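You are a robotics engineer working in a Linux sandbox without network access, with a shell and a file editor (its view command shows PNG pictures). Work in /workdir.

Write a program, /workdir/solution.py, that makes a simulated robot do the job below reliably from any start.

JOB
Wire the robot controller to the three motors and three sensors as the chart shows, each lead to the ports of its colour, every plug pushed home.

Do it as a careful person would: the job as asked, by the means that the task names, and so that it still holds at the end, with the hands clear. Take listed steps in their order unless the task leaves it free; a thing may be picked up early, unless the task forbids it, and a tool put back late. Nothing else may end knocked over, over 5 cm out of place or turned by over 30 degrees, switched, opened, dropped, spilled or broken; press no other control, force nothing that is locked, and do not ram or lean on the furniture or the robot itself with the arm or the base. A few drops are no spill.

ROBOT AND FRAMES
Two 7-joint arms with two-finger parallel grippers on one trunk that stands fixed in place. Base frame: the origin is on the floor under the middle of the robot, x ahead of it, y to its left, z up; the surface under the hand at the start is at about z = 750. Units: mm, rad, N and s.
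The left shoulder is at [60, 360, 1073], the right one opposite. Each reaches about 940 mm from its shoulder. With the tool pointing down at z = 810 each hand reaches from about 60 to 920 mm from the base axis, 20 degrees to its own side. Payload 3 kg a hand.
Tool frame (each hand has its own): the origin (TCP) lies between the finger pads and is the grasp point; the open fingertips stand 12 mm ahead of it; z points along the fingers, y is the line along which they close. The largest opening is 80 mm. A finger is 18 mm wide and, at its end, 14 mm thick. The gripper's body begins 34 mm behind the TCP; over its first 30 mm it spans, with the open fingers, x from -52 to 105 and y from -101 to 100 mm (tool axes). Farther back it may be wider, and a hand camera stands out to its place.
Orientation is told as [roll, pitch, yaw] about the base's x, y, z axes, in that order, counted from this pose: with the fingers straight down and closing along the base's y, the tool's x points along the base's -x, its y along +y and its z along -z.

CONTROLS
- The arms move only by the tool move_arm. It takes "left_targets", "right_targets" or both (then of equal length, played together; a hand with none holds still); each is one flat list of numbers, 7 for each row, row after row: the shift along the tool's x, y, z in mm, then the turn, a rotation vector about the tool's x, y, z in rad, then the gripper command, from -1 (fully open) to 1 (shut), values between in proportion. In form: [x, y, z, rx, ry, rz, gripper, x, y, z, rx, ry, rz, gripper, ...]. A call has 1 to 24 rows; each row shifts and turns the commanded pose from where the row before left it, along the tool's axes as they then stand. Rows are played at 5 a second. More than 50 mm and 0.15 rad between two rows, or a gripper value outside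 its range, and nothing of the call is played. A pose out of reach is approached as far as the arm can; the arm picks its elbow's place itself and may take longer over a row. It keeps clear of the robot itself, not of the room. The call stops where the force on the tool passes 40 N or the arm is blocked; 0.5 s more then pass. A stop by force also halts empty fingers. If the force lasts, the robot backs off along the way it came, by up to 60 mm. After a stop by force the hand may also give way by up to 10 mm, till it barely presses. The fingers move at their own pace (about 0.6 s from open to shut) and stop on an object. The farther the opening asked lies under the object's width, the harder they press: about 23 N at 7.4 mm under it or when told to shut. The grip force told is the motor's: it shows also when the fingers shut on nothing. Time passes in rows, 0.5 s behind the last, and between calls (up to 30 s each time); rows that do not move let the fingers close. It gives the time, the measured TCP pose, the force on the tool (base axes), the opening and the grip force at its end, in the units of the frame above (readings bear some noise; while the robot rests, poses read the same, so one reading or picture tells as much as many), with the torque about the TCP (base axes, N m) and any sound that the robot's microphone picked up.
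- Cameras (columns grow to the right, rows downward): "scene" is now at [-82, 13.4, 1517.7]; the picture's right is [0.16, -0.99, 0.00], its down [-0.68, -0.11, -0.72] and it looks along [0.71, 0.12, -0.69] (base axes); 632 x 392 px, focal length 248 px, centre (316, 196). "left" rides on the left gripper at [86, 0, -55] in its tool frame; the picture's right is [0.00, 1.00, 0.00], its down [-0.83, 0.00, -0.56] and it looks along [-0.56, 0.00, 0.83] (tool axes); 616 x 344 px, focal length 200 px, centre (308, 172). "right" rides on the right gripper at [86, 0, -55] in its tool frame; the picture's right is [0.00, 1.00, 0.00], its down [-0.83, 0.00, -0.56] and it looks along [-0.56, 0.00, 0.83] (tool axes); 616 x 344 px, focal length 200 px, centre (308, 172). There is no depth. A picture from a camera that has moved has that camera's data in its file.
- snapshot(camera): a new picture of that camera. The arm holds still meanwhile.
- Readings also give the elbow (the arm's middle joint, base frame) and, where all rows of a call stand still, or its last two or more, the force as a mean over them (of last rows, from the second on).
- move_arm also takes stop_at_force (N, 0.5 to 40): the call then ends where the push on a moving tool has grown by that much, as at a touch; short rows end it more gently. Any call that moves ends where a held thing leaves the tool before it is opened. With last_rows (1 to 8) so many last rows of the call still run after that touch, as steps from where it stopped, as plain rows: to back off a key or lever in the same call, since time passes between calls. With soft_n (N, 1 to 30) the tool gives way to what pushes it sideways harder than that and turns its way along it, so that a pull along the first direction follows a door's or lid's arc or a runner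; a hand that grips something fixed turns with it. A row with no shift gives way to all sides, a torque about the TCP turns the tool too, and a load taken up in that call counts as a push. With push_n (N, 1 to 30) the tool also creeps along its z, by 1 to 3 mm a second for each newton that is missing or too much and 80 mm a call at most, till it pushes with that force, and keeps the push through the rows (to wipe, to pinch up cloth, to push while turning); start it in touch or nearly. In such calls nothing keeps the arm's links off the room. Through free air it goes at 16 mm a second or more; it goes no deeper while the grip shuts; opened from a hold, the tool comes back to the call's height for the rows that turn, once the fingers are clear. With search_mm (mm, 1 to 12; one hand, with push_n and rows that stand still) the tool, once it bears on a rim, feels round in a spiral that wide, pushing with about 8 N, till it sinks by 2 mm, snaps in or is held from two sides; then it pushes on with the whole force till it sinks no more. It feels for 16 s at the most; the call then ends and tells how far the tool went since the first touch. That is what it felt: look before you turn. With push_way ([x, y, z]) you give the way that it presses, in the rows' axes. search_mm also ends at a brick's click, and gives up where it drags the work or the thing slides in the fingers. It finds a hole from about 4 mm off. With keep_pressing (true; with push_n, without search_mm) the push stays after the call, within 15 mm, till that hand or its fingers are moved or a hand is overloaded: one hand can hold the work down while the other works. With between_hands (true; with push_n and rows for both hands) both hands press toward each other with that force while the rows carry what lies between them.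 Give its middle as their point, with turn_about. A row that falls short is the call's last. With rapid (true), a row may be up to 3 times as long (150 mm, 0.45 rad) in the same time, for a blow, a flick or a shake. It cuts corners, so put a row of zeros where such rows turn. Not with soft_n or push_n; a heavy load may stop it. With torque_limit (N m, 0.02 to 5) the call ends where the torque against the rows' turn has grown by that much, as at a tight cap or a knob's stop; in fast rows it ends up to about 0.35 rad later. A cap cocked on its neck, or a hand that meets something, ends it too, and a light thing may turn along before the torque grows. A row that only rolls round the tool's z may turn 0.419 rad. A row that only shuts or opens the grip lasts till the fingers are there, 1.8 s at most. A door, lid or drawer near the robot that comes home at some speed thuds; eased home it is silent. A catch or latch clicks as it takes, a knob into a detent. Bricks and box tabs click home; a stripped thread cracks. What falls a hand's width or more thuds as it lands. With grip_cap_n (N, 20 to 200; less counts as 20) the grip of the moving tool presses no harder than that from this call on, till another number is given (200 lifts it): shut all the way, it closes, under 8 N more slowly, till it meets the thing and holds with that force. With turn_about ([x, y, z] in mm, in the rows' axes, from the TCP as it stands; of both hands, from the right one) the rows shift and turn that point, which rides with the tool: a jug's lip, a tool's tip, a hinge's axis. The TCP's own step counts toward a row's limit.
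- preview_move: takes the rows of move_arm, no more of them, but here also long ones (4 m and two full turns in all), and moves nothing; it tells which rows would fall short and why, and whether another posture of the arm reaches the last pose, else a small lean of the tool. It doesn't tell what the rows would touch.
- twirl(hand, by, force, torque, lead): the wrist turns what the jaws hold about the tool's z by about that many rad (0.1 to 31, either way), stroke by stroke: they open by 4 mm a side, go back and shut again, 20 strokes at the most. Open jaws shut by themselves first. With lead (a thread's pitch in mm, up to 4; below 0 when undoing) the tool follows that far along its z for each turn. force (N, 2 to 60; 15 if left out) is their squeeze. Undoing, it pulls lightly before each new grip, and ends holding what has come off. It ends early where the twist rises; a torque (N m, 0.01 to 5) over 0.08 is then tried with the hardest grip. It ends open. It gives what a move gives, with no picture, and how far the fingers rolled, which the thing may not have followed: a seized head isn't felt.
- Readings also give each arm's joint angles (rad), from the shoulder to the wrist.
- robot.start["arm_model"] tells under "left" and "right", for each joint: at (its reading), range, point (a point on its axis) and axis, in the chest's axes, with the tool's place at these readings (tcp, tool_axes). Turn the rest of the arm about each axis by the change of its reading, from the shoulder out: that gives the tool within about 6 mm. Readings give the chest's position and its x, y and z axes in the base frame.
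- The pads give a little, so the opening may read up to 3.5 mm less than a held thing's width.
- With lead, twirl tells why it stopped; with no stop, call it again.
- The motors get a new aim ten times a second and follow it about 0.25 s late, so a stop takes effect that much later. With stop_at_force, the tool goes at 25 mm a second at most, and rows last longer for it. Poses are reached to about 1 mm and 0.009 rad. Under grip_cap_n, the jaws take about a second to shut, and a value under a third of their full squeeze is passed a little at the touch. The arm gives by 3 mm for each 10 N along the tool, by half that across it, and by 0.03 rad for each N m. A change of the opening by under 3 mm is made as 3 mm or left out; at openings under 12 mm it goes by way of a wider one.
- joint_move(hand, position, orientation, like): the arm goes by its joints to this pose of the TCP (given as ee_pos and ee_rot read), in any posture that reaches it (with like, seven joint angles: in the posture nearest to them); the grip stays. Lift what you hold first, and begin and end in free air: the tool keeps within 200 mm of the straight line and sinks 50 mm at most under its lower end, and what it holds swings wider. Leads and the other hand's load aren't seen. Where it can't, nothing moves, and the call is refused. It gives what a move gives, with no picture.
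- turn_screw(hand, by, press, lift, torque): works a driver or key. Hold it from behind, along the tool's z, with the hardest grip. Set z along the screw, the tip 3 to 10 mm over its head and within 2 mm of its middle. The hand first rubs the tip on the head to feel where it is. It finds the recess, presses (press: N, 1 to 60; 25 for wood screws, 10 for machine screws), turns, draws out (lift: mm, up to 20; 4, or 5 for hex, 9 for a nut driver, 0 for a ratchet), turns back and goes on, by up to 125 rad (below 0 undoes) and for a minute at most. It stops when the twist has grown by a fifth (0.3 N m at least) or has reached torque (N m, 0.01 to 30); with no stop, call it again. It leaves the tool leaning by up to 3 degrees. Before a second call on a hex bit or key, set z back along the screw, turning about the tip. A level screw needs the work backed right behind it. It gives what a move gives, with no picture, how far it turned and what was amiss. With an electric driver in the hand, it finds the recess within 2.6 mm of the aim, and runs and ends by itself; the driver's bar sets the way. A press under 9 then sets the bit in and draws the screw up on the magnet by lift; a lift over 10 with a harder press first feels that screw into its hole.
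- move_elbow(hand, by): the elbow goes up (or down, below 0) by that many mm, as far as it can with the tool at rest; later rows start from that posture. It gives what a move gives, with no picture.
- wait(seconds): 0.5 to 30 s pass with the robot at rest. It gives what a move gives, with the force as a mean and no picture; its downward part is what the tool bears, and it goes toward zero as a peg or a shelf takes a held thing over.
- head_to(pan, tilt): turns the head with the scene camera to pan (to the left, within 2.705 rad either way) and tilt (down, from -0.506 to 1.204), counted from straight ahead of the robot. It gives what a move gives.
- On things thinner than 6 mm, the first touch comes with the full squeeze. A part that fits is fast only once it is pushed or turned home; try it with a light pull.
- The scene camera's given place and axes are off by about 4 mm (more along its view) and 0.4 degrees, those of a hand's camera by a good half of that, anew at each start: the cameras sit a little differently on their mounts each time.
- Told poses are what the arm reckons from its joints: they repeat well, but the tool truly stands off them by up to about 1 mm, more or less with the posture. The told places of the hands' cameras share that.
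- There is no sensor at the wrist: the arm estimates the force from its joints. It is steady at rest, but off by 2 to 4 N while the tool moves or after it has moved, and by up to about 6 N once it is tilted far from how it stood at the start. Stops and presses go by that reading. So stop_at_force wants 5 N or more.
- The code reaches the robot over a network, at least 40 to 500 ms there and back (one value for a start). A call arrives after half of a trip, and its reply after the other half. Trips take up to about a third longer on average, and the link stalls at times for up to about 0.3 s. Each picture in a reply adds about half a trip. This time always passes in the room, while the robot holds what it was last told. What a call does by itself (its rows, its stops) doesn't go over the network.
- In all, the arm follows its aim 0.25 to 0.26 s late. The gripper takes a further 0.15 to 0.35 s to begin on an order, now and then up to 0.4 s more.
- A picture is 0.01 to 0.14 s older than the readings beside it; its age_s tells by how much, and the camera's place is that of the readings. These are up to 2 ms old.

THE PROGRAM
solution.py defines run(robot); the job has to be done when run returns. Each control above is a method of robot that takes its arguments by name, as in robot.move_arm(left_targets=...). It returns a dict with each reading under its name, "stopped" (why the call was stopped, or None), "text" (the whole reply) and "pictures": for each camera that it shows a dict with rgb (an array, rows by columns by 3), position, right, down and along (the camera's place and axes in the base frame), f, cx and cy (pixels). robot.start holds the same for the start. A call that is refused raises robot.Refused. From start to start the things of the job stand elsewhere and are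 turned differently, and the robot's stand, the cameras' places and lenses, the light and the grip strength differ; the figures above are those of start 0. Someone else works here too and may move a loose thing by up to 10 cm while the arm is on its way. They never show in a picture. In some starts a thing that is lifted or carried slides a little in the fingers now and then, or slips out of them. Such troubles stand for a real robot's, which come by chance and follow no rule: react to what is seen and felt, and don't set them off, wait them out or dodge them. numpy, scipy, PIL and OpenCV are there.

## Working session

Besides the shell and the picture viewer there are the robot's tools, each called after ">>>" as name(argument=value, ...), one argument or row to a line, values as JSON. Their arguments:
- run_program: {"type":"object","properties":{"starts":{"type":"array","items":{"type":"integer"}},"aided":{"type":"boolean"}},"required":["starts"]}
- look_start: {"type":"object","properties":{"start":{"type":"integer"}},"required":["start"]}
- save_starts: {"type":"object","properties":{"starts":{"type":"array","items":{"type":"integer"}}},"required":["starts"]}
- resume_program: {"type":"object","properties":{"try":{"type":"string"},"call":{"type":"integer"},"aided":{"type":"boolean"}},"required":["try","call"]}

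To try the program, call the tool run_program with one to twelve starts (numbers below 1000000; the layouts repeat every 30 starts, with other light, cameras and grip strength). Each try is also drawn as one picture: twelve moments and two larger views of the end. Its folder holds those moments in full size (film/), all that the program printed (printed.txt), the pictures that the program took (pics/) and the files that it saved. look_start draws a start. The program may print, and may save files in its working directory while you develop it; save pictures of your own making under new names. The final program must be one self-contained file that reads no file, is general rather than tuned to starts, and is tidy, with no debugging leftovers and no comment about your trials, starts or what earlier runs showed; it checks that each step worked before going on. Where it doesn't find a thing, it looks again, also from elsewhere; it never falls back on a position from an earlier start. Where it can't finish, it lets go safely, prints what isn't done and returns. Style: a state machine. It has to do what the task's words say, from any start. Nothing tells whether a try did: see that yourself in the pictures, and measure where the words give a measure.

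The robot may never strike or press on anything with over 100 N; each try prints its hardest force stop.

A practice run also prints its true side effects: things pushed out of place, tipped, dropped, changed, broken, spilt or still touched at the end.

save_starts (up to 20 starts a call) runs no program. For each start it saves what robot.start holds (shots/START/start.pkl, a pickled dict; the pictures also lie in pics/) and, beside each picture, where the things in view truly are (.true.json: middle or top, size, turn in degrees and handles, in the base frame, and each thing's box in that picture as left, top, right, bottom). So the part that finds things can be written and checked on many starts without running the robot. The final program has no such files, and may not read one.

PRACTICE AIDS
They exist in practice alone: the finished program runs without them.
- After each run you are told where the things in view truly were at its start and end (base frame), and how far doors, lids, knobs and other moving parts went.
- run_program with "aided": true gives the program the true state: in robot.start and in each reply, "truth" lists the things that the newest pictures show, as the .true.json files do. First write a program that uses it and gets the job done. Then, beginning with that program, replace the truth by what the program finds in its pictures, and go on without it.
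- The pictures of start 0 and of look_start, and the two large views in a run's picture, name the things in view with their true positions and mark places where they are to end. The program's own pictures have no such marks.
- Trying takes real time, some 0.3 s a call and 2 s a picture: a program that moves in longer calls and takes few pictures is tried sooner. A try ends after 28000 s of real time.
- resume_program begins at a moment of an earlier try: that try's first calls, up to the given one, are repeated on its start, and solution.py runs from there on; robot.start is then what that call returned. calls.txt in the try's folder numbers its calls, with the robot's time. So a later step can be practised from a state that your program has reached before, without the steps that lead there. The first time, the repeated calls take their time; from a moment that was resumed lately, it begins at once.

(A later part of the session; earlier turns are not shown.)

View /workdir/v/sc0.png

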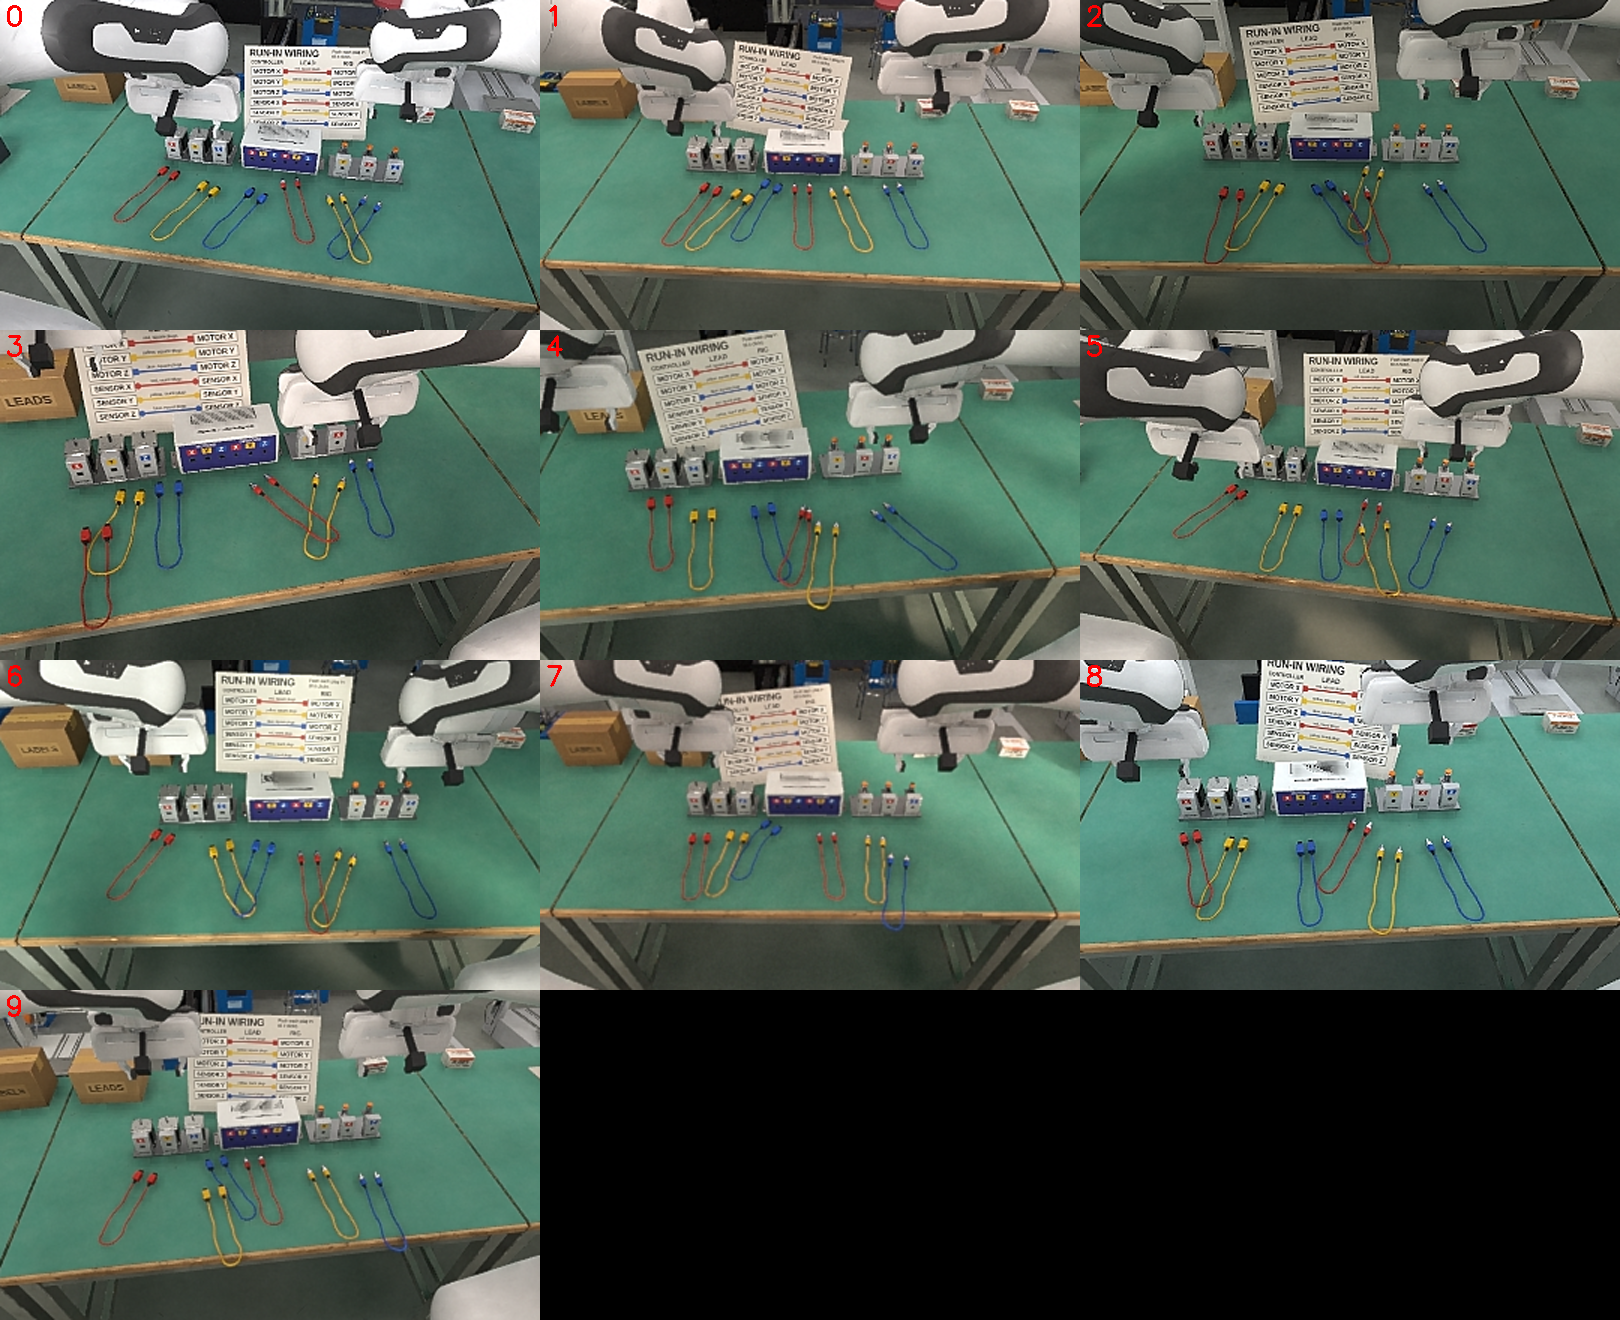

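View /workdir/v/r0.png

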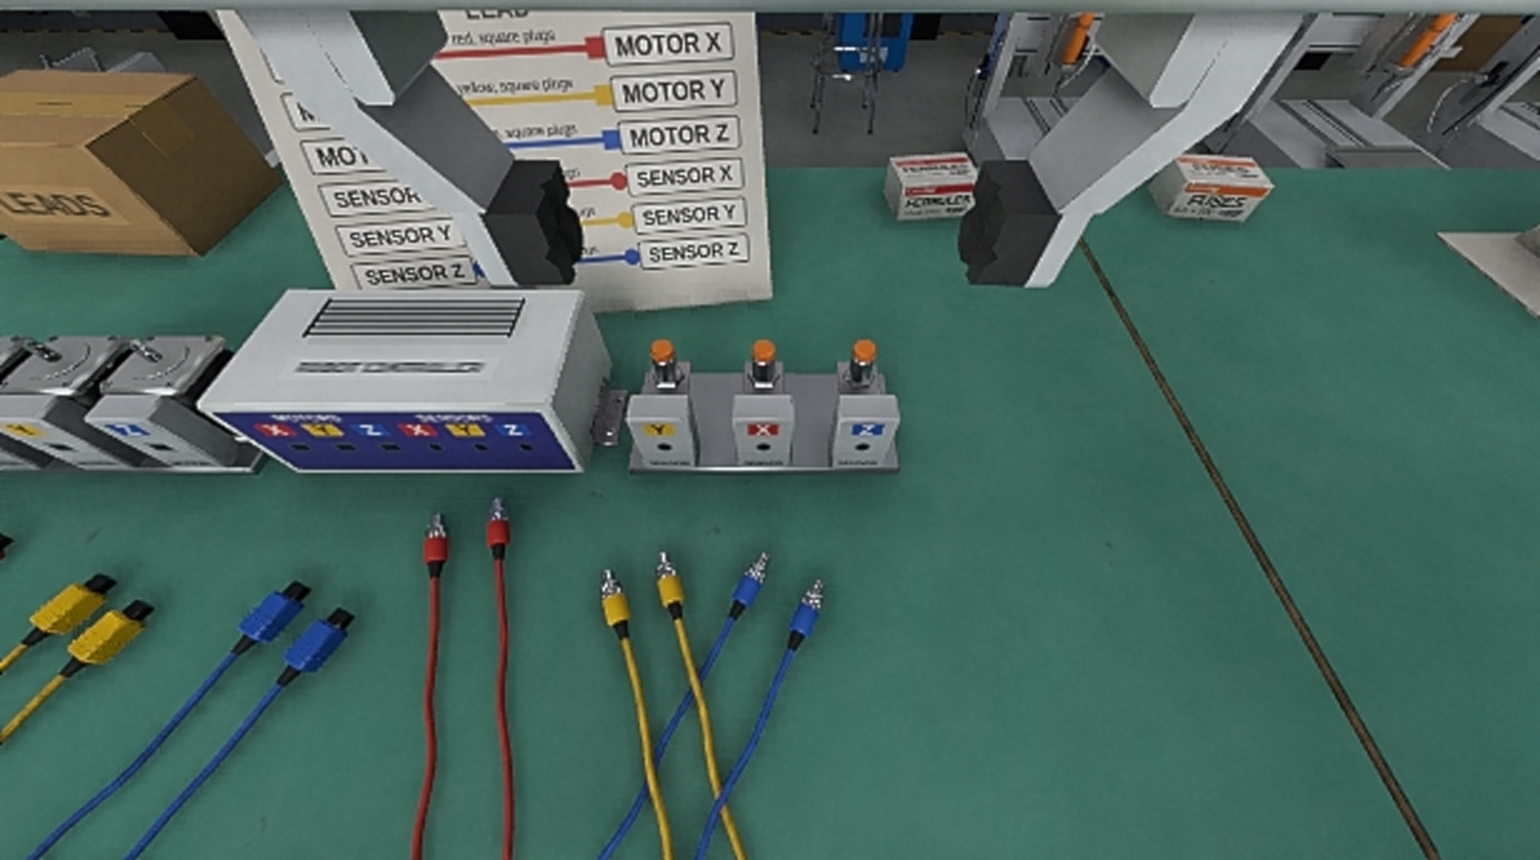

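View /workdir/v/sc1.png

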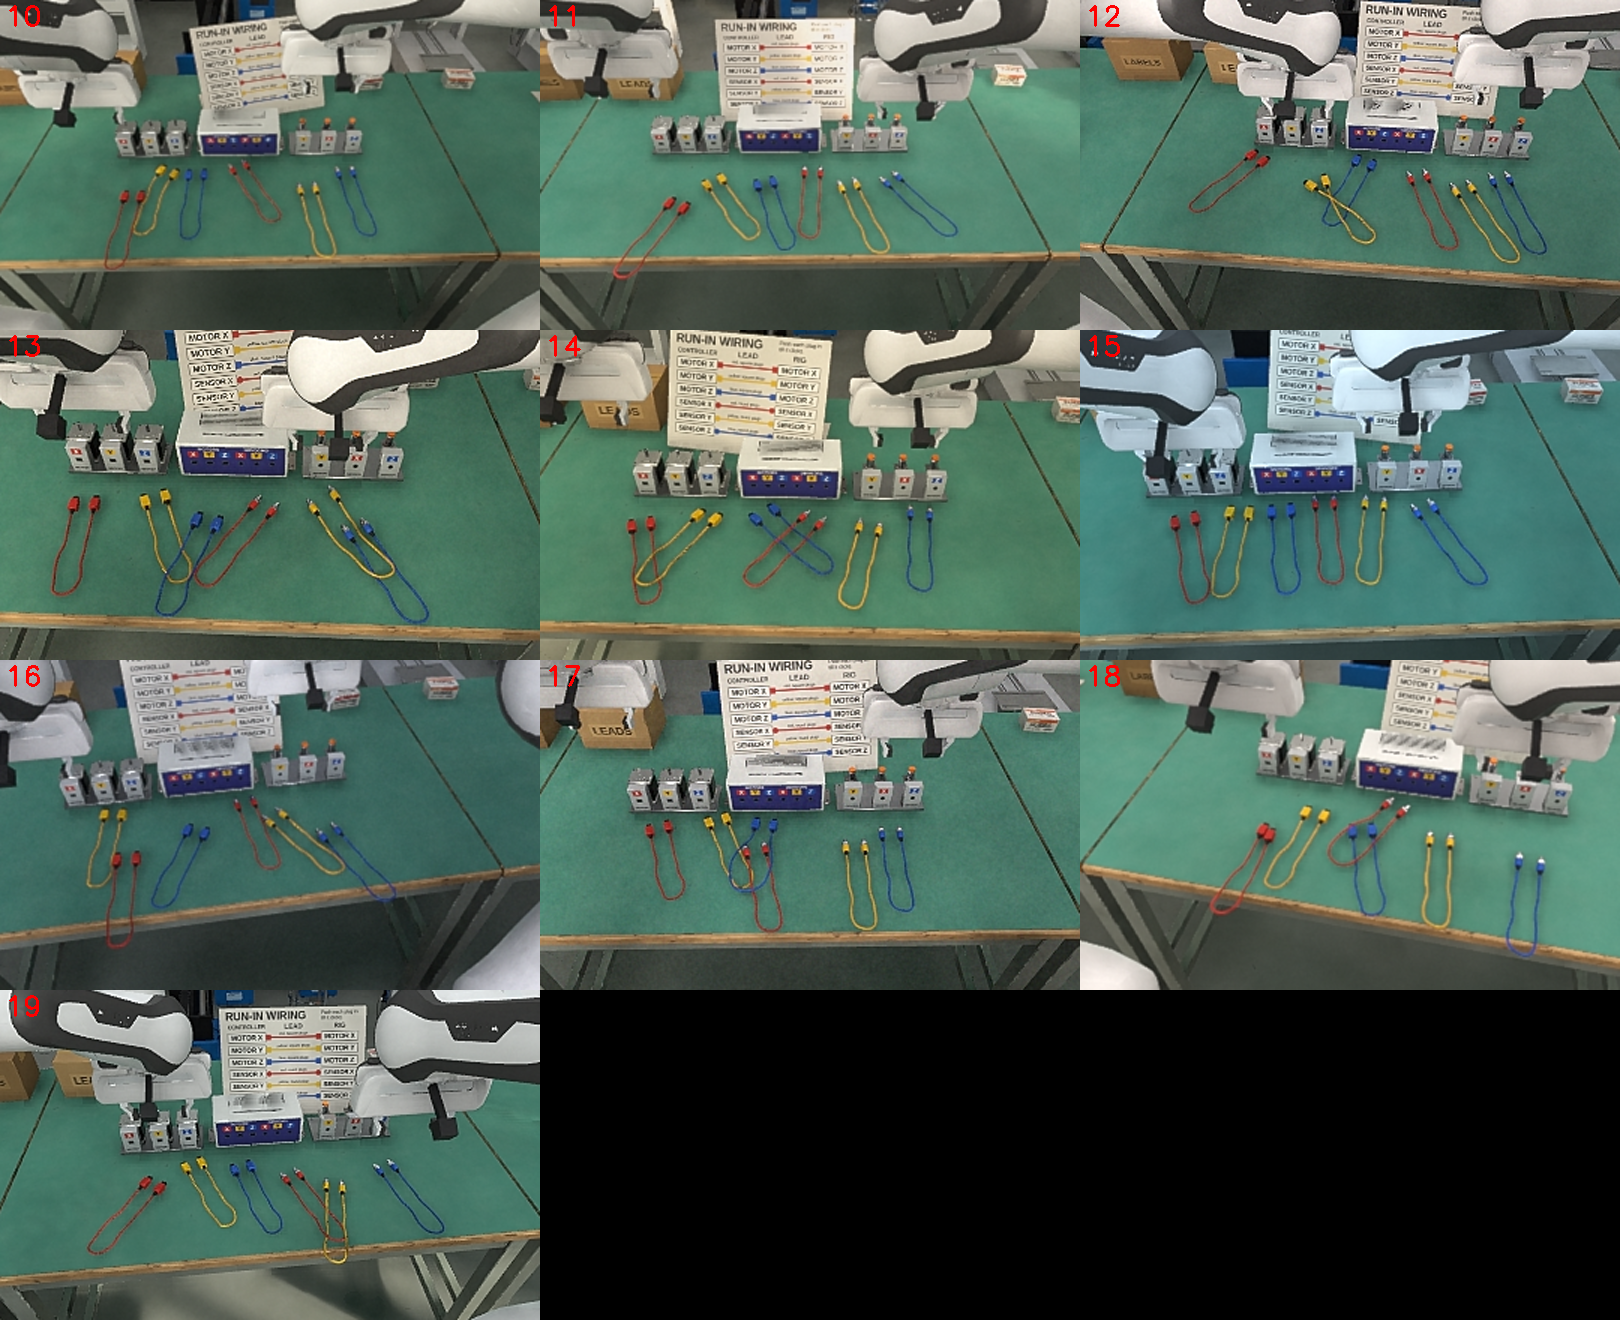

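View /workdir/v/sc2.png

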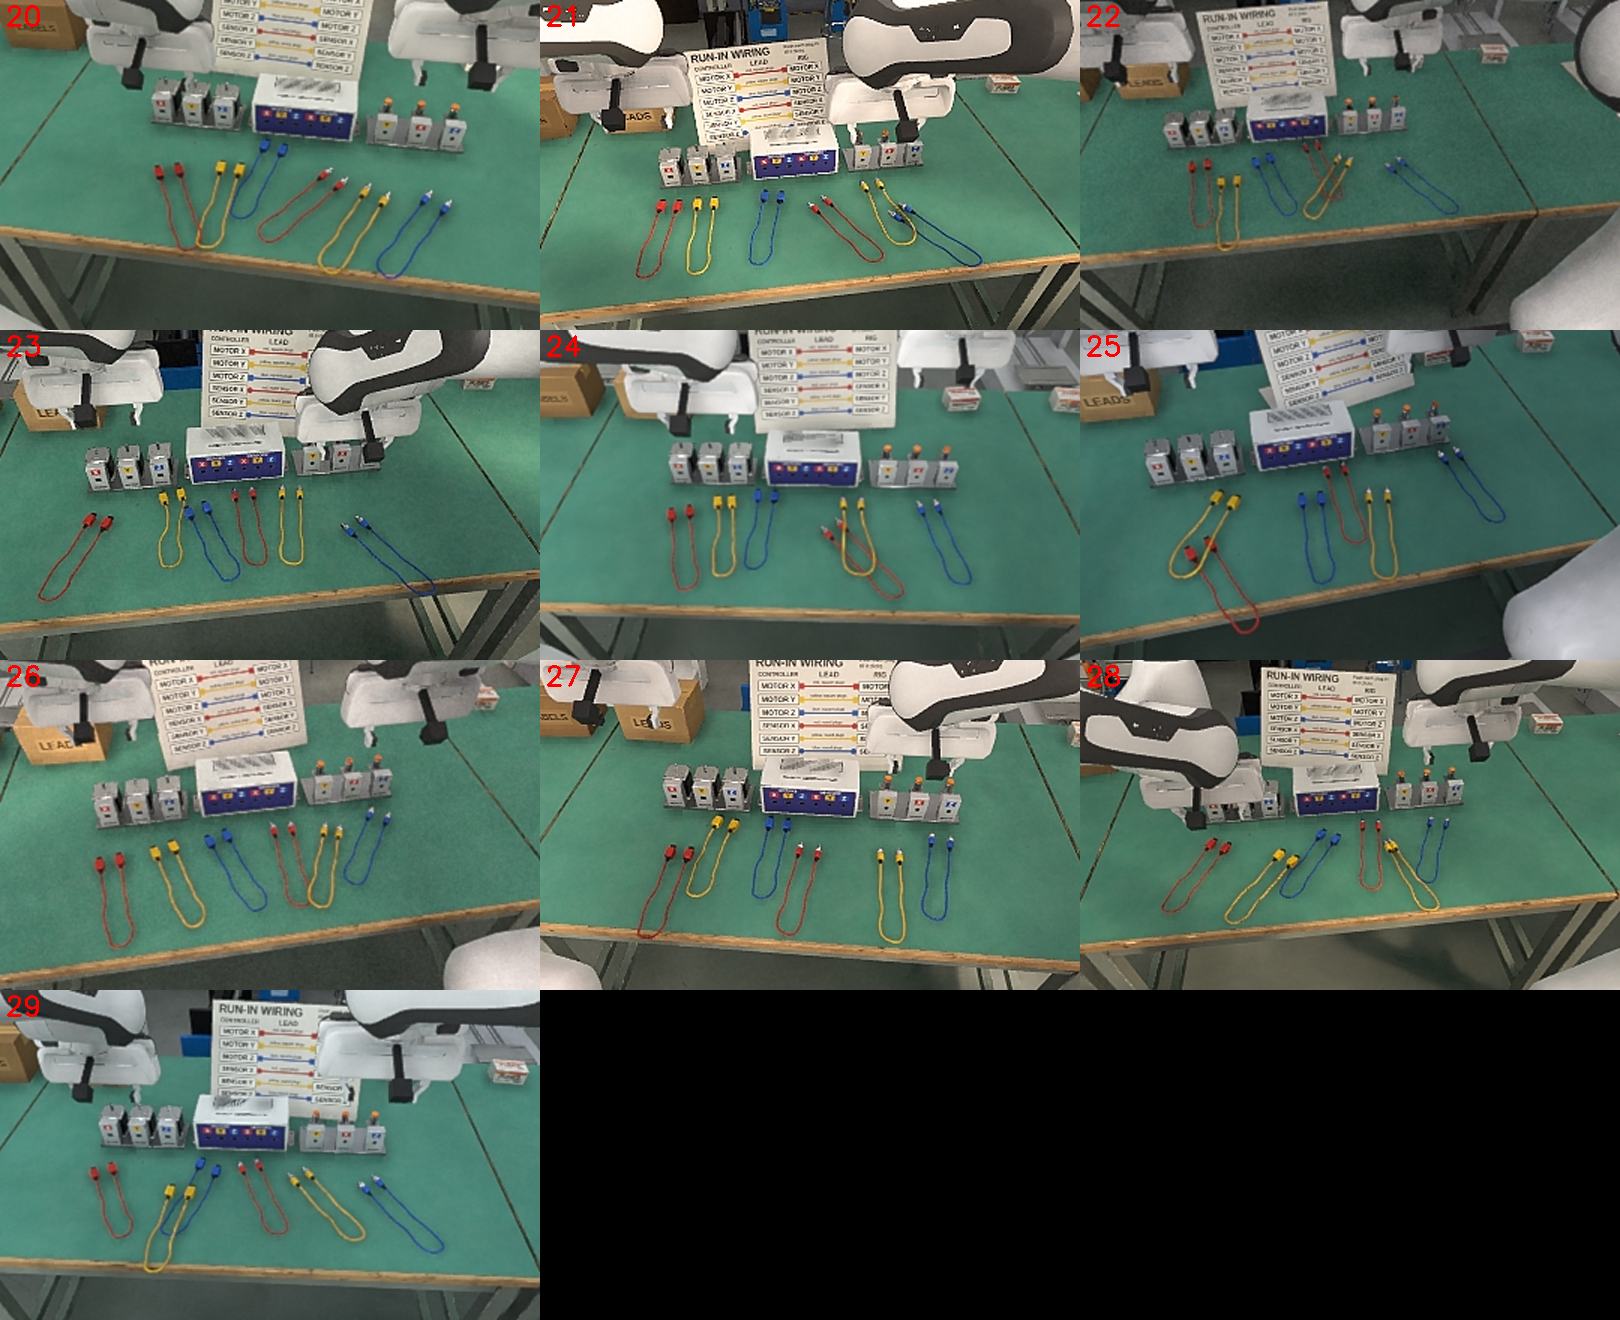

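```bash
cd /workdir; cat > /tmp/m.py <<'E'
import json
for s in range(30):
    T={}
    for c in ['scene','left','right']:
        for t in json.load(open(f'shots/{s}/pics/000_{c}.true.json'))['things']:
            T[(t['name'],tuple(t['centre']))]=t
    out=[]
    for (n,c),t in sorted(T.items(),key=lambda k:-k[0][1][1]):
        if 'plug' in n:
            w=n.split()
            out.append(f"{w[0][0]}{w[1][0]}({c[0]:.0f},{c[1]:.0f},{c[2]-750:.0f};{t['yaw']+90:.0f}"+(f",t{t['tilt']}" if t['tilt']!=90 else '')+")")
        elif 'lead' not in n: out.append(n)
    print(s,' '.join(out))
E
python3 /tmp/m.py
```

```text
0 rm(732,463,7;-21) rm(717,422,7;-21) ym(685,322,7;-25) ym(667,282,7;-25) bm(680,180,7;-25) bm(661,140,7;-25) rs(731,85,7;17) rs(744,43,7;17) ys(688,-56,8;24) ys(701,-93,8;20,t87)
1 rm(713,352,7;-19) rm(699,310,7;-19) ym(692,251,7;-29) ym(670,212,7;-29) bm(740,171,7;-27) bm(720,131,7;-27) rs(722,77,7;5) rs(725,34,7;5) ys(709,-36,7;17) ys(722,-78,7;17)
2 rm(654,339,7;-2) rm(646,292,8;4) ym(682,234,7;-18) ym(671,191,7;-20) bm(670,87,7;33) bm(686,51,9;33,t86) rs(643,8,8;20,t89) ys(748,-46,7;-16) rs(657,-48,8;14,t89) ys(737,-88,7;-15)
3 rm(587,234,7;2) rm(588,190,7;2) ym(690,164,7;-12) ym(680,121,7;-12) bm(698,76,7;-4) bm(694,32,7;-4) rs(658,-146,7;31) rs(681,-185,8;32) ys(661,-286,7;-21) ys(637,-341,7;-32)
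4 rm(733,310,7;8) rm(739,267,7;8) ym(676,195,7;1) ym(677,151,7;1) bm(676,43,7;8) bm(684,0,7;7) rs(665,-77,7;-19) rs(653,-93,7;-5) ys(607,-110,7;-12) ys(597,-153,7;-12)
5 rm(729,479,7;-29) rm(708,440,7;-29) ym(669,298,7;-3) ym(667,254,7;-3) bm(656,175,7;8) bm(663,132,7;8) rs(720,65,7;-6) ys(618,63,8;16,t88) rs(711,22,7;-2) ys(645,-5,7;6)
6 rm(646,284,7;-26) rm(626,244,7;-26) ym(577,117,7;15) ym(600,73,7;14) bm(596,3,7;-16) bm(584,-38,7;-14) rs(550,-116,7;0) rs(551,-160,7;-2) ys(562,-217,7;-22) ys(540,-252,7;-24)
7 rm(685,340,7;4) rm(688,296,7;4) ym(700,228,7;-11) ym(691,185,7;-11) bm(751,127,7;-39) bm(723,93,7;-39) rs(691,-42,7;4) rs(695,-85,7;4) ys(682,-186,7;-7) ys(676,-229,7;-7)
8 rm(669,353,7;20) rm(677,321,7;18) ym(647,238,7;-12) ym(642,203,7;-10) bm(619,61,7;3) bm(624,34,7;4) rs(697,-71,7;-24) rs(678,-111,7;-25) ys(595,-135,7;-13) ys(585,-178,7;-13)
9 rm(662,260,7;-21) rm(646,219,7;-21) ym(570,70,7;9) bm(682,59,7;15) ym(577,26,7;9) bm(693,17,7;15) rs(674,-48,7;8) rs(680,-92,7;8) ys(610,-223,7;9) ys(617,-266,7;9)
10 rm(579,370,7;-1) rm(578,326,7;-1) ym(680,287,7;-23) ym(663,247,7;-23) bm(660,203,7;0) bm(661,159,7;0) rs(680,77,7;27) rs(700,37,7;27) ys(597,-116,7;7) ys(603,-160,7;7)
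11 rm(595,337,7;-24) rm(578,297,7;-24) ym(659,248,7;33) ym(683,212,7;33) bm(657,113,7;16) bm(669,71,7;16) rs(707,-14,7;-4) rs(704,-58,7;-4) ys(647,-112,7;16) ys(659,-154,7;16)
12 rm(696,330,7;-33) rm(673,293,7;-33) ym(597,150,8;235) ym(615,116,8;200,t95) bm(697,43,7;-19) bm(682,2,7;-19) rs(643,-100,7;17) rs(655,-142,7;17) ys(610,-211,7;23) ys(627,-252,7;23)
13 rm(593,438,7;5) rm(596,394,7;5) ym(606,287,7;23) ym(623,247,7;23) bm(558,173,8;-15,t88) bm(549,130,7;-16) rs(610,57,7;-31) rs(591,18,7;-30) ys(604,-68,7;27) ys(645,-115,7;24)
14 rm(685,406,7;19) rm(696,366,7;17) ym(726,266,7;-30) ym(713,224,7;-29) bm(717,129,7;41) bm(749,89,8;38) rs(727,23,8;-34,t86) rs(705,-15,7;-34) ys(701,-104,7;-14) ys(690,-147,7;-14)
15 rm(604,344,7;17) rm(618,302,7;17) ym(633,227,7;-4) ym(630,183,7;-4) bm(631,131,7;6) bm(635,88,7;6) rs(655,33,7;4) rs(658,-11,7;4) ys(655,-83,7;-8) ys(649,-127,7;-8)
16 ym(747,274,7;-6) rm(590,232,7;-2) ym(742,230,7;-6) rm(589,188,7;-2) bm(661,69,7;-24) bm(643,29,7;-24) rs(732,-62,7;9) rs(739,-106,7;9) ys(661,-134,7;32) ys(685,-171,7;32)
17 rm(673,363,7;20) rm(687,322,7;20) ym(697,222,7;22) ym(714,181,7;22) rs(601,123,8;12,t87) bm(693,107,7;-8) rs(611,80,7;13) bm(687,64,7;-7) ys(612,-109,7;1) ys(613,-153,7;0)
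18 rm(602,349,7;-4) rm(590,328,7;1) ym(678,270,7;-5) ym(674,226,7;-10) bm(640,152,7;16) bm(652,110,7;16) rs(747,92,7;-27) rs(727,53,7;-27) ys(653,-17,7;3) ys(655,-61,7;3)
19 rm(675,207,7;-32) rm(652,170,7;-32) ym(717,105,7;22) ym(734,64,7;22) bm(696,-22,7;16) bm(708,-64,7;16) rs(652,-148,7;22) rs(665,-186,7;24) ys(620,-247,8;-10,t87) ys(608,-284,7;-10)
20 rm(623,357,7;28) rm(638,315,7;27) ym(659,225,7;1) ym(658,182,7;-3) bm(746,139,7;-13) bm(736,96,7;-13) rs(674,-6,7;-36) rs(648,-42,7;-36) ys(636,-95,7;-24) ys(617,-135,7;-24)
21 rm(721,271,7;-9) rm(714,228,7;-9) ym(716,176,7;-4) ym(713,133,7;-4) bm(721,-1,7;-14) bm(711,-44,7;-14) rs(659,-127,7;29) rs(681,-166,7;29) ys(724,-276,7;8) ys(730,-320,7;8)
22 rm(703,343,7;9) rm(710,299,7;9) ym(630,251,7;3) ym(632,207,7;3) bm(697,158,7;20) bm(713,117,7;20) rs(746,11,7;16) rs(757,-28,7;14) ys(684,-81,8;-27,t88) ys(667,-114,8;-28,t87)
23 rm(693,313,7;-21) rm(677,272,7;-21) ym(747,142,7;14) ym(758,99,7;14) bm(688,80,7;18) bm(702,38,7;18) rs(739,-32,7;3) rs(741,-76,7;3) ys(735,-149,7;-8) ys(728,-192,7;-8)
24 rm(581,350,7;15) rm(592,308,7;15) ym(628,243,7;12) ym(630,208,7;11) bm(652,144,7;2) bm(649,102,7;-3) rs(534,-33,7;37) rs(560,-68,7;37) ys(633,-74,7;0) ys(633,-118,7;0)
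25 rm(476,186,7;23) rm(494,145,7;23) ym(627,129,7;-32) ym(603,92,7;-32) bm(574,-64,7;-4) bm(571,-108,7;-4) rs(656,-136,7;1) rs(657,-180,7;1) ys(558,-217,7;-11) ys(550,-260,7;-11)
26 rm(573,262,7;10) rm(580,219,7;10) ym(589,138,7;16) ym(602,96,7;16) bm(604,11,7;18) bm(618,-31,7;18) rs(619,-144,7;0) rs(619,-188,7;0) ys(601,-265,7;-22) ys(588,-298,7;-21)
27 rm(539,369,7;-3) rm(537,325,7;-3) ym(649,281,7;-14) ym(639,238,7;-14) bm(653,150,7;-4) bm(651,106,7;-4) rs(571,69,7;-8) rs(565,25,7;-8) ys(571,-120,7;-1) ys(570,-164,7;-1)
28 rm(707,257,7;-27) rm(687,218,7;-27) ym(646,77,7;-37) ym(619,42,7;-37) bm(710,-38,7;-33) bm(685,-75,7;-33) rs(734,-157,7;-9) rs(727,-201,7;-9) ys(645,-212,7;12) ys(650,-227,7;17)
29 rm(685,461,7;27) rm(705,422,7;27) ym(633,263,7;-4) ym(634,215,7;-8) bm(732,206,7;-13) bm(706,163,7;-10) rs(722,99,7;21) rs(738,58,7;21) ys(686,-31,7;35) ys(711,-67,7;35)
```

```bash
cd /workdir; cat > lib0.py <<'E'
import numpy as np, pickle, time
from scipy.spatial.transform import Rotation as Rot
R0=np.diag([-1.,1.,-1.])
def rpy(r): return Rot.from_euler('xyz',r).as_matrix()@R0
def pose(rep,h): return np.array(rep[h+'_ee_pos'],float), rpy(rep[h+'_ee_rot'])
def ori(yaw=0,pitch=0,roll=0):
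    return Rot.from_euler('z',yaw,degrees=True).as_matrix()@Rot.from_euler('x',roll,degrees=True).as_matrix()@Rot.from_euler('y',-pitch,degrees=True).as_matrix()@R0
class B:
    def __init__(s,robot):
        s.r=robot; s.rep=robot.start; s.g={'left':-1,'right':-1}; s.n=0
        s.cmd={h:pose(s.rep,h) for h in s.g}
    def rows(s,h,p,R,g,step=45,astep=0.13,frm=None):
        p0,Ra=frm or pose(s.rep,h)
        p=np.array(p,float)
        rv=Rot.from_matrix(Ra.T@R).as_rotvec()
        n=int(max(1,np.ceil(np.linalg.norm(p-p0)/step),np.ceil(np.linalg.norm(rv)/astep)))
        out=[];Rc=Ra
        for i in range(n):
            out.append(list(Rc.T@((p-p0)/n))+list(rv/n)+[g]); Rc=Rc@Rot.from_rotvec(rv/n).as_matrix()
        return out
    def go(s,h,p,R,g=None,step=45,**kw):
        if g is None: g=s.g[h]
        s.g[h]=g
        rows=s.rows(h,p,R,g,step)
        for i in range(0,len(rows),24):
            t=time.time()
            s.rep=s.r.move_arm(**{h+'_targets':[float(v) for r in rows[i:i+24] for v in r]},**kw)
        q,Q=pose(s.rep,h)
        print('go',h,np.round(p,1),'err',np.round(q-p,2),np.round(Rot.from_matrix(Q@R.T).as_rotvec(),4),'F',s.rep[h+'_contact_force'],'w',s.rep[h+'_width'],s.rep['stopped'],'t',s.rep['time'],list(s.rep['pictures']),round(time.time()-t,1))
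        return s.rep
    def save(s,name,rep=None):
        pickle.dump(rep or s.rep,open(name+'.pkl','wb'))
E
cat > /tmp/body.py <<'E'
def run(robot):
    b=B(robot)
    b.go('left',[500,450,1050],ori(0,0))
    print(b.rep['text']); print(b.rep.keys())
    k=0
    for y in [-130,-70,0,60,130,200]:
        for (x,z,pt) in [(720,900,15),(770,830,20)]:
            b.go('right',[x,y,z],ori(0,pt)); b.save(f'e{k}'); k+=1
    b.go('right',[700,60,900],ori(0,0))
    b.go('right',[735,43,790],ori(17,0)); b.save(f'e{k}'); k+=1
    b.go('right',[700,60,900],ori(0,0))
    b.go('right',[675,180,790],ori(-25,0)); b.save(f'e{k}'); k+=1
    b.go('right',[700,60,900],ori(0,0))
    b.go('right',[600,-300,1000],ori(0,0))
    for y in [180,250,320,390]:
        for (x,z,pt) in [(720,900,15),(770,830,20)]:
            b.go('left',[x,y,z],ori(0,pt)); b.save(f'e{k}'); k+=1
    r=robot.snapshot(camera='scene'); b.save('sc',r); print(r['text'])
E
cat lib0.py /tmp/body.py > solution.py
python3 - <<'E'
import pickle,numpy as np
d=pickle.load(open('/workdir/shots/0/start.pkl','rb'))
p=d['pictures']['right']
def ray(p,u,v): 
    r=p['along']+p['right']*(u-p['cx'])/p['f']+p['down']*(v-p['cy'])/p['f']; return r
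def onz(p,u,v,z):
    r=ray(p,u,v); return p['position']+r*(z-p['position'][2])/r[2]
for (U,V) in [(297,472),(582,472),(630,474),(900,472),(260,474)]:
    u=616-U/2.5;v=344-V/2.5
    print(onz(p,u,v,750))
E
```

```text
[800.7687424  232.49351904 750.        ]
[800.44787516  -6.33831353 750.        ]
[798.4795424 -46.8644812 750.       ]
[ 800.08980552 -272.86108708  750.        ]
[798.8952     262.40272541 750.        ]
```

```bash
cd /workdir; sed -i 's/(720,900,15),(770,830,20)/(700,900,15),(745,830,20)/' /tmp/body.py; cat lib0.py /tmp/body.py > solution.py
```

```text
(no output)
```

>>> run_program(
  starts=[0],
  aided=true,
)

```text
start 0: the program ran to its end; ended at 41 s after 28 calls; force stops 0; side effects: none; picture: runs/003_start0/film.png
truly, at the start (base frame, mm): red motor lead middle [607.0, 486.0, 753.0]; red motor plug middle [732.0, 463.0, 757.0], turned -111.0 degrees; red motor plug middle [717.0, 422.0, 757.0], turned -111.0 degrees; yellow motor lead middle [563.0, 355.0, 753.0]; yellow motor plug middle [685.0, 322.0, 757.0], turned -115.0 degrees; yellow motor plug middle [667.0, 282.0, 757.0], turned -115.0 degrees; blue motor lead middle [557.0, 213.0, 753.0]; blue motor plug middle [680.0, 180.0, 757.0], turned -115.0 degrees; blue motor plug middle [661.0, 140.0, 757.0], turned -115.0 degrees; red sensor lead middle [618.0, 26.0, 753.0]; red sensor plug middle [731.0, 85.0, 757.0], turned -73.0 degrees; red sensor plug middle [744.0, 43.0, 757.0], turned -73.0 degrees; yellow sensor lead middle [577.0, -117.0, 756.0]; yellow sensor plug middle [688.0, -56.0, 758.0], turned -66.0 degrees; yellow sensor plug middle [701.0, -93.0, 758.0], turned -70.0 degrees; blue sensor lead middle [579.0, -112.0, 754.0]
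truly, at the end (base frame, mm): red motor lead middle [607.0, 486.0, 753.0]; red motor plug middle [732.0, 463.0, 757.0], turned -111.0 degrees; red motor plug middle [717.0, 422.0, 757.0], turned -111.0 degrees; yellow motor lead middle [563.0, 355.0, 753.0]; yellow motor plug middle [685.0, 322.0, 757.0], turned -115.0 degrees; yellow motor plug middle [667.0, 282.0, 757.0], turned -115.0 degrees; blue motor lead middle [557.0, 213.0, 753.0]; blue motor plug middle [680.0, 180.0, 757.0], turned -115.0 degrees; blue motor plug middle [661.0, 140.0, 757.0], turned -115.0 degrees; red sensor lead middle [618.0, 26.0, 753.0]; red sensor plug middle [731.0, 85.0, 757.0], turned -73.0 degrees; red sensor plug middle [744.0, 43.0, 757.0], turned -73.0 degrees; yellow sensor lead middle [577.0, -117.0, 756.0]; yellow sensor plug middle [688.0, -56.0, 758.0], turned -66.0 degrees; yellow sensor plug middle [701.0, -93.0, 758.0], turned -70.0 degrees; blue sensor lead middle [579.0, -112.0, 754.0]
700   0 900] err [ 0.4  0.6 -0.6] [ 0.0029 -0.0072 -0.0012] F [0.2, 0.2, 0.2] w 80.0 None t 8.8 [] 0.4
go right [745   0 830] err [ 0.4 -0.9  2.3] [-0.0028  0.0051 -0.001 ] F [-0.6, -0.3, 1.9] w 80.0 None t 10.0 [] 0.3
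go right [700  60 900] err [-1.  -0.4 -2.4] [-0.0019 -0.0032 -0.0005] F [0.1, -0.1, -0.8] w 80.0 None t 11.3 [] 0.3
go right [745  60 830] err [-0.4  1.2  0.8] [ 0.0019  0.0031 -0.0023] F [-1.3, 0.5, -0.3] w 80.0 None t 12.6 [] 0.5
go right [700 130 900] err [-0.3 -0.6 -0.5] [-0.0019  0.0018  0.0035] F [1.3, 0.2, -0.5] w 80.0 None t 14.1 [] 0.4
go right [745 130 830] err [0.5 0.6 1. ] [0.0047 0.0021 0.0027] F [-1.1, -1.2, 0.2] w 80.0 None t 15.2 [] 0.3
go right [700 200 900] err [ 4.2 -9.2 -9. ] [-0.0029 -0.0172 -0.0048] F [1.1, 0.3, -0.2] w 80.0 None t 16.6 [] 0.4
go right [745 200 830] err [-40.3  -9.5  58. ] [-0.0018  0.0701 -0.0046] F [-0.8, 0.3, 1.5] w 80.0 None t 17.5 [] 0.5
go right [700  60 900] err [-0.3 -0.4  0.7] [0.    0.    0.002] F [-0.3, -1.1, -0.1] w 80.0 None t 19.3 [] 0.5
go right [735  43 790] err [ 0.2  0.3 -1. ] [0.0032 0.0031 0.0003] F [0.1, 0.3, -0.3] w 80.0 None t 20.9 [] 0.4
go right [700  60 900] err [-0.4  0.2  0.3] [ 0.    -0.005  0.   ] F [0.6, -0.5, 1.2] w 80.0 None t 22.4 [] 0.4
go right [675 180 790] err [  4.9 -26.7  23.6] [-0.0028  0.0011  0.0923] F [-1.2, -0.6, 1.4] w 80.0 None t 24.2 [] 0.7
go right [700  60 900] err [ 0.1 -0.6  0.8] [ 0.    -0.003  0.   ] F [-0.2, -1.0, 0.0] w 80.0 None t 26.0 [] 0.5
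go right [ 600 -300 1000] err [ 1.3  0.  -0.3] [ 0.004 -0.002  0.003] F [-0.3, -0.2, -0.7] w 80.0 None t 28.6 [] 0.6
go left [700 180 900] err [ 0.4 -1.4  0.2] [0.0019 0.0018 0.0005] F [-0.2, -1.1, 0.2] w 80.0 None t 31.2 [] 0.9
go left [745 180 830] err [-0.3 -0.2  0.8] [-0.0009 -0.0019 -0.0043] F [2.9, -1.5, 0.4] w 80.0 None t 32.3 [] 0.3
go left [700 250 900] err [ 0.1  0.6 -0.8] [-0.0019 -0.0072  0.0025] F [2.5, -0.1, -0.4] w 80.0 None t 33.6 [] 0.4
go left [745 250 830] err [-1.   0.2  0.7] [ 0.0047  0.0121 -0.0003] F [0.1, -1.7, 1.2] w 80.0 None t 34.8 [] 0.5
go left [700 320 900] err [-0.3  0.2 -1.8] [-0.0068 -0.0102 -0.0018] F [2.3, 1.3, 0.5] w 80.0 None t 36.1 [] 0.3
go left [745 320 830] err [0.  0.5 0.2] [0.0066 0.0091 0.0004] F [2.0, -0.3, 2.6] w 80.0 None t 37.4 [] 0.3
go left [700 390 900] err [-0.5 -0.6 -0.8] [-0.0029 -0.0122 -0.0008] F [2.2, -0.1, 0.4] w 80.0 None t 38.8 [] 0.4
go left [745 390 830] err [-0.4  0.3  0. ] [0.     0.0071 0.    ] F [3.2, -0.9, 1.5] w 80.0 None t 40.1 [] 0.5
taken
```

```bash
cd /workdir; ls runs/003_start0 runs/003_start0/film runs/003_start0/pics; head -40 runs/003_start0/printed.txt; head -5 runs/003_start0/calls.txt | cut -c1-300
python3 - <<'E'
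s=open('/workdir/lib0.py').read()
s=s.replace("    def save(s,name,rep=None):","""    def snap(s,cam,name=None):
        t=time.time()
        s.rep=s.r.snapshot(camera=cam) if False else s.rep
        r=s.r.snapshot(camera=cam)
        if name: pickle.dump(r,open(name+'.pkl','wb'))
        return r
    def save(s,name,rep=None):""")
open('/workdir/lib0.py','w').write(s)
E
cat > /tmp/body.py <<'E'
def run(robot):
    b=B(robot)
    b.go('left',[500,450,1050],ori(0,0))
    k=0
    def S(h):
        nonlocal k
        robot.wait(seconds=0.5)
        r=b.snap(h,f'e{k}'); k+=1
        if k==1: print(r.keys(), r['text'])
    for y in [-230,-160,-90,0,60,130]:
        for (x,z,pt) in [(700,900,15),(770,830,20)]:
            b.go('right',[x,y,z],ori(0,pt)) if x<750 else b.go('right',[760,y,810],ori(0,15)) if False else b.go('right',[745,y,815],ori(0,15)); S('right')
    b.go('right',[700,60,900],ori(0,0))
    b.go('right',[735,43,785],ori(17,0)); S('right')
    b.go('right',[700,60,900],ori(0,0))
    b.go('right',[600,-300,1000],ori(0,0))
    for y in [180,250,320,390]:
        for (x,z,pt) in [(700,900,15),(745,815,15)]:
            b.go('left',[x,y,z],ori(0,pt)); S('left')
    b.go('left',[675,180,850],ori(-25,0))
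    b.go('left',[675,180,785],ori(-25,0)); S('left')
    b.go('left',[675,180,850],ori(-25,0))
    b.go('left',[600,150,900],ori(0,0))
    b.go('right',[600,-120,950],ori(90,0))
    b.go('right',[600,-120,950],ori(90,30)); S('right')
    r=b.snap('scene','sc')
E
cat lib0.py /tmp/body.py > solution.py
```

```text
runs/003_start0:
calls.txt
e0.pkl
e1.pkl
e10.pkl
e11.pkl
e12.pkl
e13.pkl
e14.pkl
e15.pkl
e16.pkl
e17.pkl
e18.pkl
e19.pkl
e2.pkl
e20.pkl
e21.pkl
e3.pkl
e4.pkl
e5.pkl
e6.pkl
e7.pkl
e8.pkl
e9.pkl
film
film.png
pics
printed.txt
sc.pkl
solution.py

runs/003_start0/film:
00_0s.png
01_6s.png
02_11s.png
03_11s.png
04_17s.png
05_22s.png
06_29s.png
07_34s.png
08_39s.png
09_39s.png
10_40s.png
11_41s.png

runs/003_start0/pics:
000_left.json
000_left.png
000_right.json
000_right.png
000_scene.json
000_scene.png
035_scene.json
035_scene.png
go left [ 500  450 1050] err [-0.2  0.8  0.2] [-0.002  0.003 -0.001] F [1.6, -0.8, 0.0] w 80.0 None t 1.8 [] 0.4
time: 1.8
left_ee_pos: [499.8, 450.8, 1050.2]
left_ee_rot: [-0.002, 0.003, -0.001]
left_contact_force: [1.6, -0.8, 0.0]
left_ft_torque: [0.14, 0.23, -0.08]
left_width: 80.0
left_finger_force: 0.0
left_joint angles: [-0.068, -0.271, -0.131, 2.421, -0.04, 0.993, -0.171]
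left_elbow: [52.8, 370.0, 1399.1]
right_ee_pos: [678.6, -163.1, 1062.0]
right_ee_rot: [0.0, 0.0, -0.002]
right_contact_force: [-0.1, -0.7, 0.0]
right_ft_torque: [0.14, -0.06, 0.03]
right_width: 80.0
right_finger_force: 0.1
right_joint angles: [0.229, 0.314, 0.091, 1.672, -0.03, 1.155, 0.328]
right_elbow: [230.0, -312.8, 1348.0]
left joints allow a turn about the tool's z of: [4.189, -2.269]
chest position: [0.4, 0.1, 1073.0]
chest axes: [[1.0, 0.0001, -0.0001], [-0.0001, 1.0, -0.0001], [0.0001, 0.0001, 1.0]]
head pan, tilt: [0.161, 0.766]
dict_keys(['stopped', 'text', 'time', 'left_ee_pos', 'left_ee_rot', 'left_contact_force', 'left_ft_torque', 'left_width', 'left_finger_force', 'left_joint angles', 'left_elbow', 'right_ee_pos', 'right_ee_rot', 'right_contact_force', 'right_ft_torque', 'right_width', 'right_finger_force', 'right_joint angles', 'right_elbow', "left joints allow a turn about the tool's z of", 'chest position', 'chest axes', 'head pan, tilt', 'truth', 'pictures'])
go right [ 700 -130  900] err [-0.6  0.2  0. ] [-0.0039  0.0018  0.001 ] F [0.2, -1.3, -1.7] w 80.0 None t 3.5 [] 0.4
go right [ 745 -130  830] err [ 0.3  0.  -0.2] [ 0.0038 -0.0019 -0.0006] F [-0.3, 0.3, -0.4] w 80.0 None t 4.8 [] 0.3
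go right [700 -70 900] err [ 0.4 -0.3 -0.5] [-0.0039 -0.0022 -0.003 ] F [1.1, -1.2, -1.7] w 80.0 None t 6.1 [] 0.4
go right [745 -70 830] err [-0.7  1.1  0.3] [0.0047 0.0051 0.0057] F [-1.4, -0.5, -0.4] w 80.0 None t 7.4 [] 0.5
go right [700   0 900] err [ 0.4  0.6 -0.6] [ 0.0029 -0.0072 -0.0012] F [0.2, 0.2, 0.2] w 80.0 None t 8.8 [] 0.4
go right [745   0 830] err [ 0.4 -0.9  2.3] [-0.0028  0.0051 -0.001 ] F [-0.6, -0.3, 1.9] w 80.0 None t 10.0 [] 0.3
go right [700  60 900] err [-1.  -0.4 -2.4] [-0.0019 -0.0032 -0.0005] F [0.1, -0.1, -0.8] w 80.0 None t 11.3 [] 0.3
go right [745  60 830] err [-0.4  1.2  0.8] [ 0.0019  0.0031 -0.0023] F [-1.3, 0.5, -0.3] w 80.0 None t 12.6 [] 0.5
go right [700 130 900] err [-0.3 -0.6 -0.5] [-0.0019  0.0018  0.0035] F [1.3, 0.2, -0.5] w 80.0 None t 14.1 [] 0.4
go right [745 130 830] err [0.5 0.6 1. ] [0.0047 0.0021 0.0027] F [-1.1, -1.2, 0.2] w 80.0 None t 15.2 [] 0.3
go right [700 200 900] err [ 4.2 -9.2 -9. ] [-0.0029 -0.0172 -0.0048] F [1.1, 0.3, -0.2] w 80.0 None t 16.6 [] 0.4
go right [745 200 830] err [-40.3  -9.5  58. ] [-0.0018  0.0701 -0.0046] F [-0.8, 0.3, 1.5] w 80.0 None t 17.5 [] 0.5
go right [700  60 900] err [-0.3 -0.4  0.7] [0.    0.    0.002] F [-0.3, -1.1, -0.1] w 80.0 None t 19.3 [] 0.5
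go right [735  43 790] err [ 0.2  0.3 -1. ] [0.0032 0.0031 0.0003] F [0.1, 0.3, -0.3] w 80.0 None t 20.9 [] 0.4
go right [700  60 900] err [-0.4  0.2  0.3] [ 0.    -0.005  0.   ] F [0.6, -0.5, 1.2] w 80.0 None t 22.4 [] 0.4
go right [675 180 790] err [  4.9 -26.7  23.6] [-0.0028  0.0011  0.0923] F [-1.2, -0.6, 1.4] w 80.0 None t 24.2 [] 0.7
go right [700  60 900] err [ 0.1 -0.6  0.8] [ 0.    -0.003  0.   ] F [-0.2, -1.0, 0.0] w 80.0 None t 26.0 [] 0.5
1 1.8 s move_arm
2 3.5 s move_arm
3 4.8 s move_arm
4 6.1 s move_arm
5 7.4 s move_arm
```

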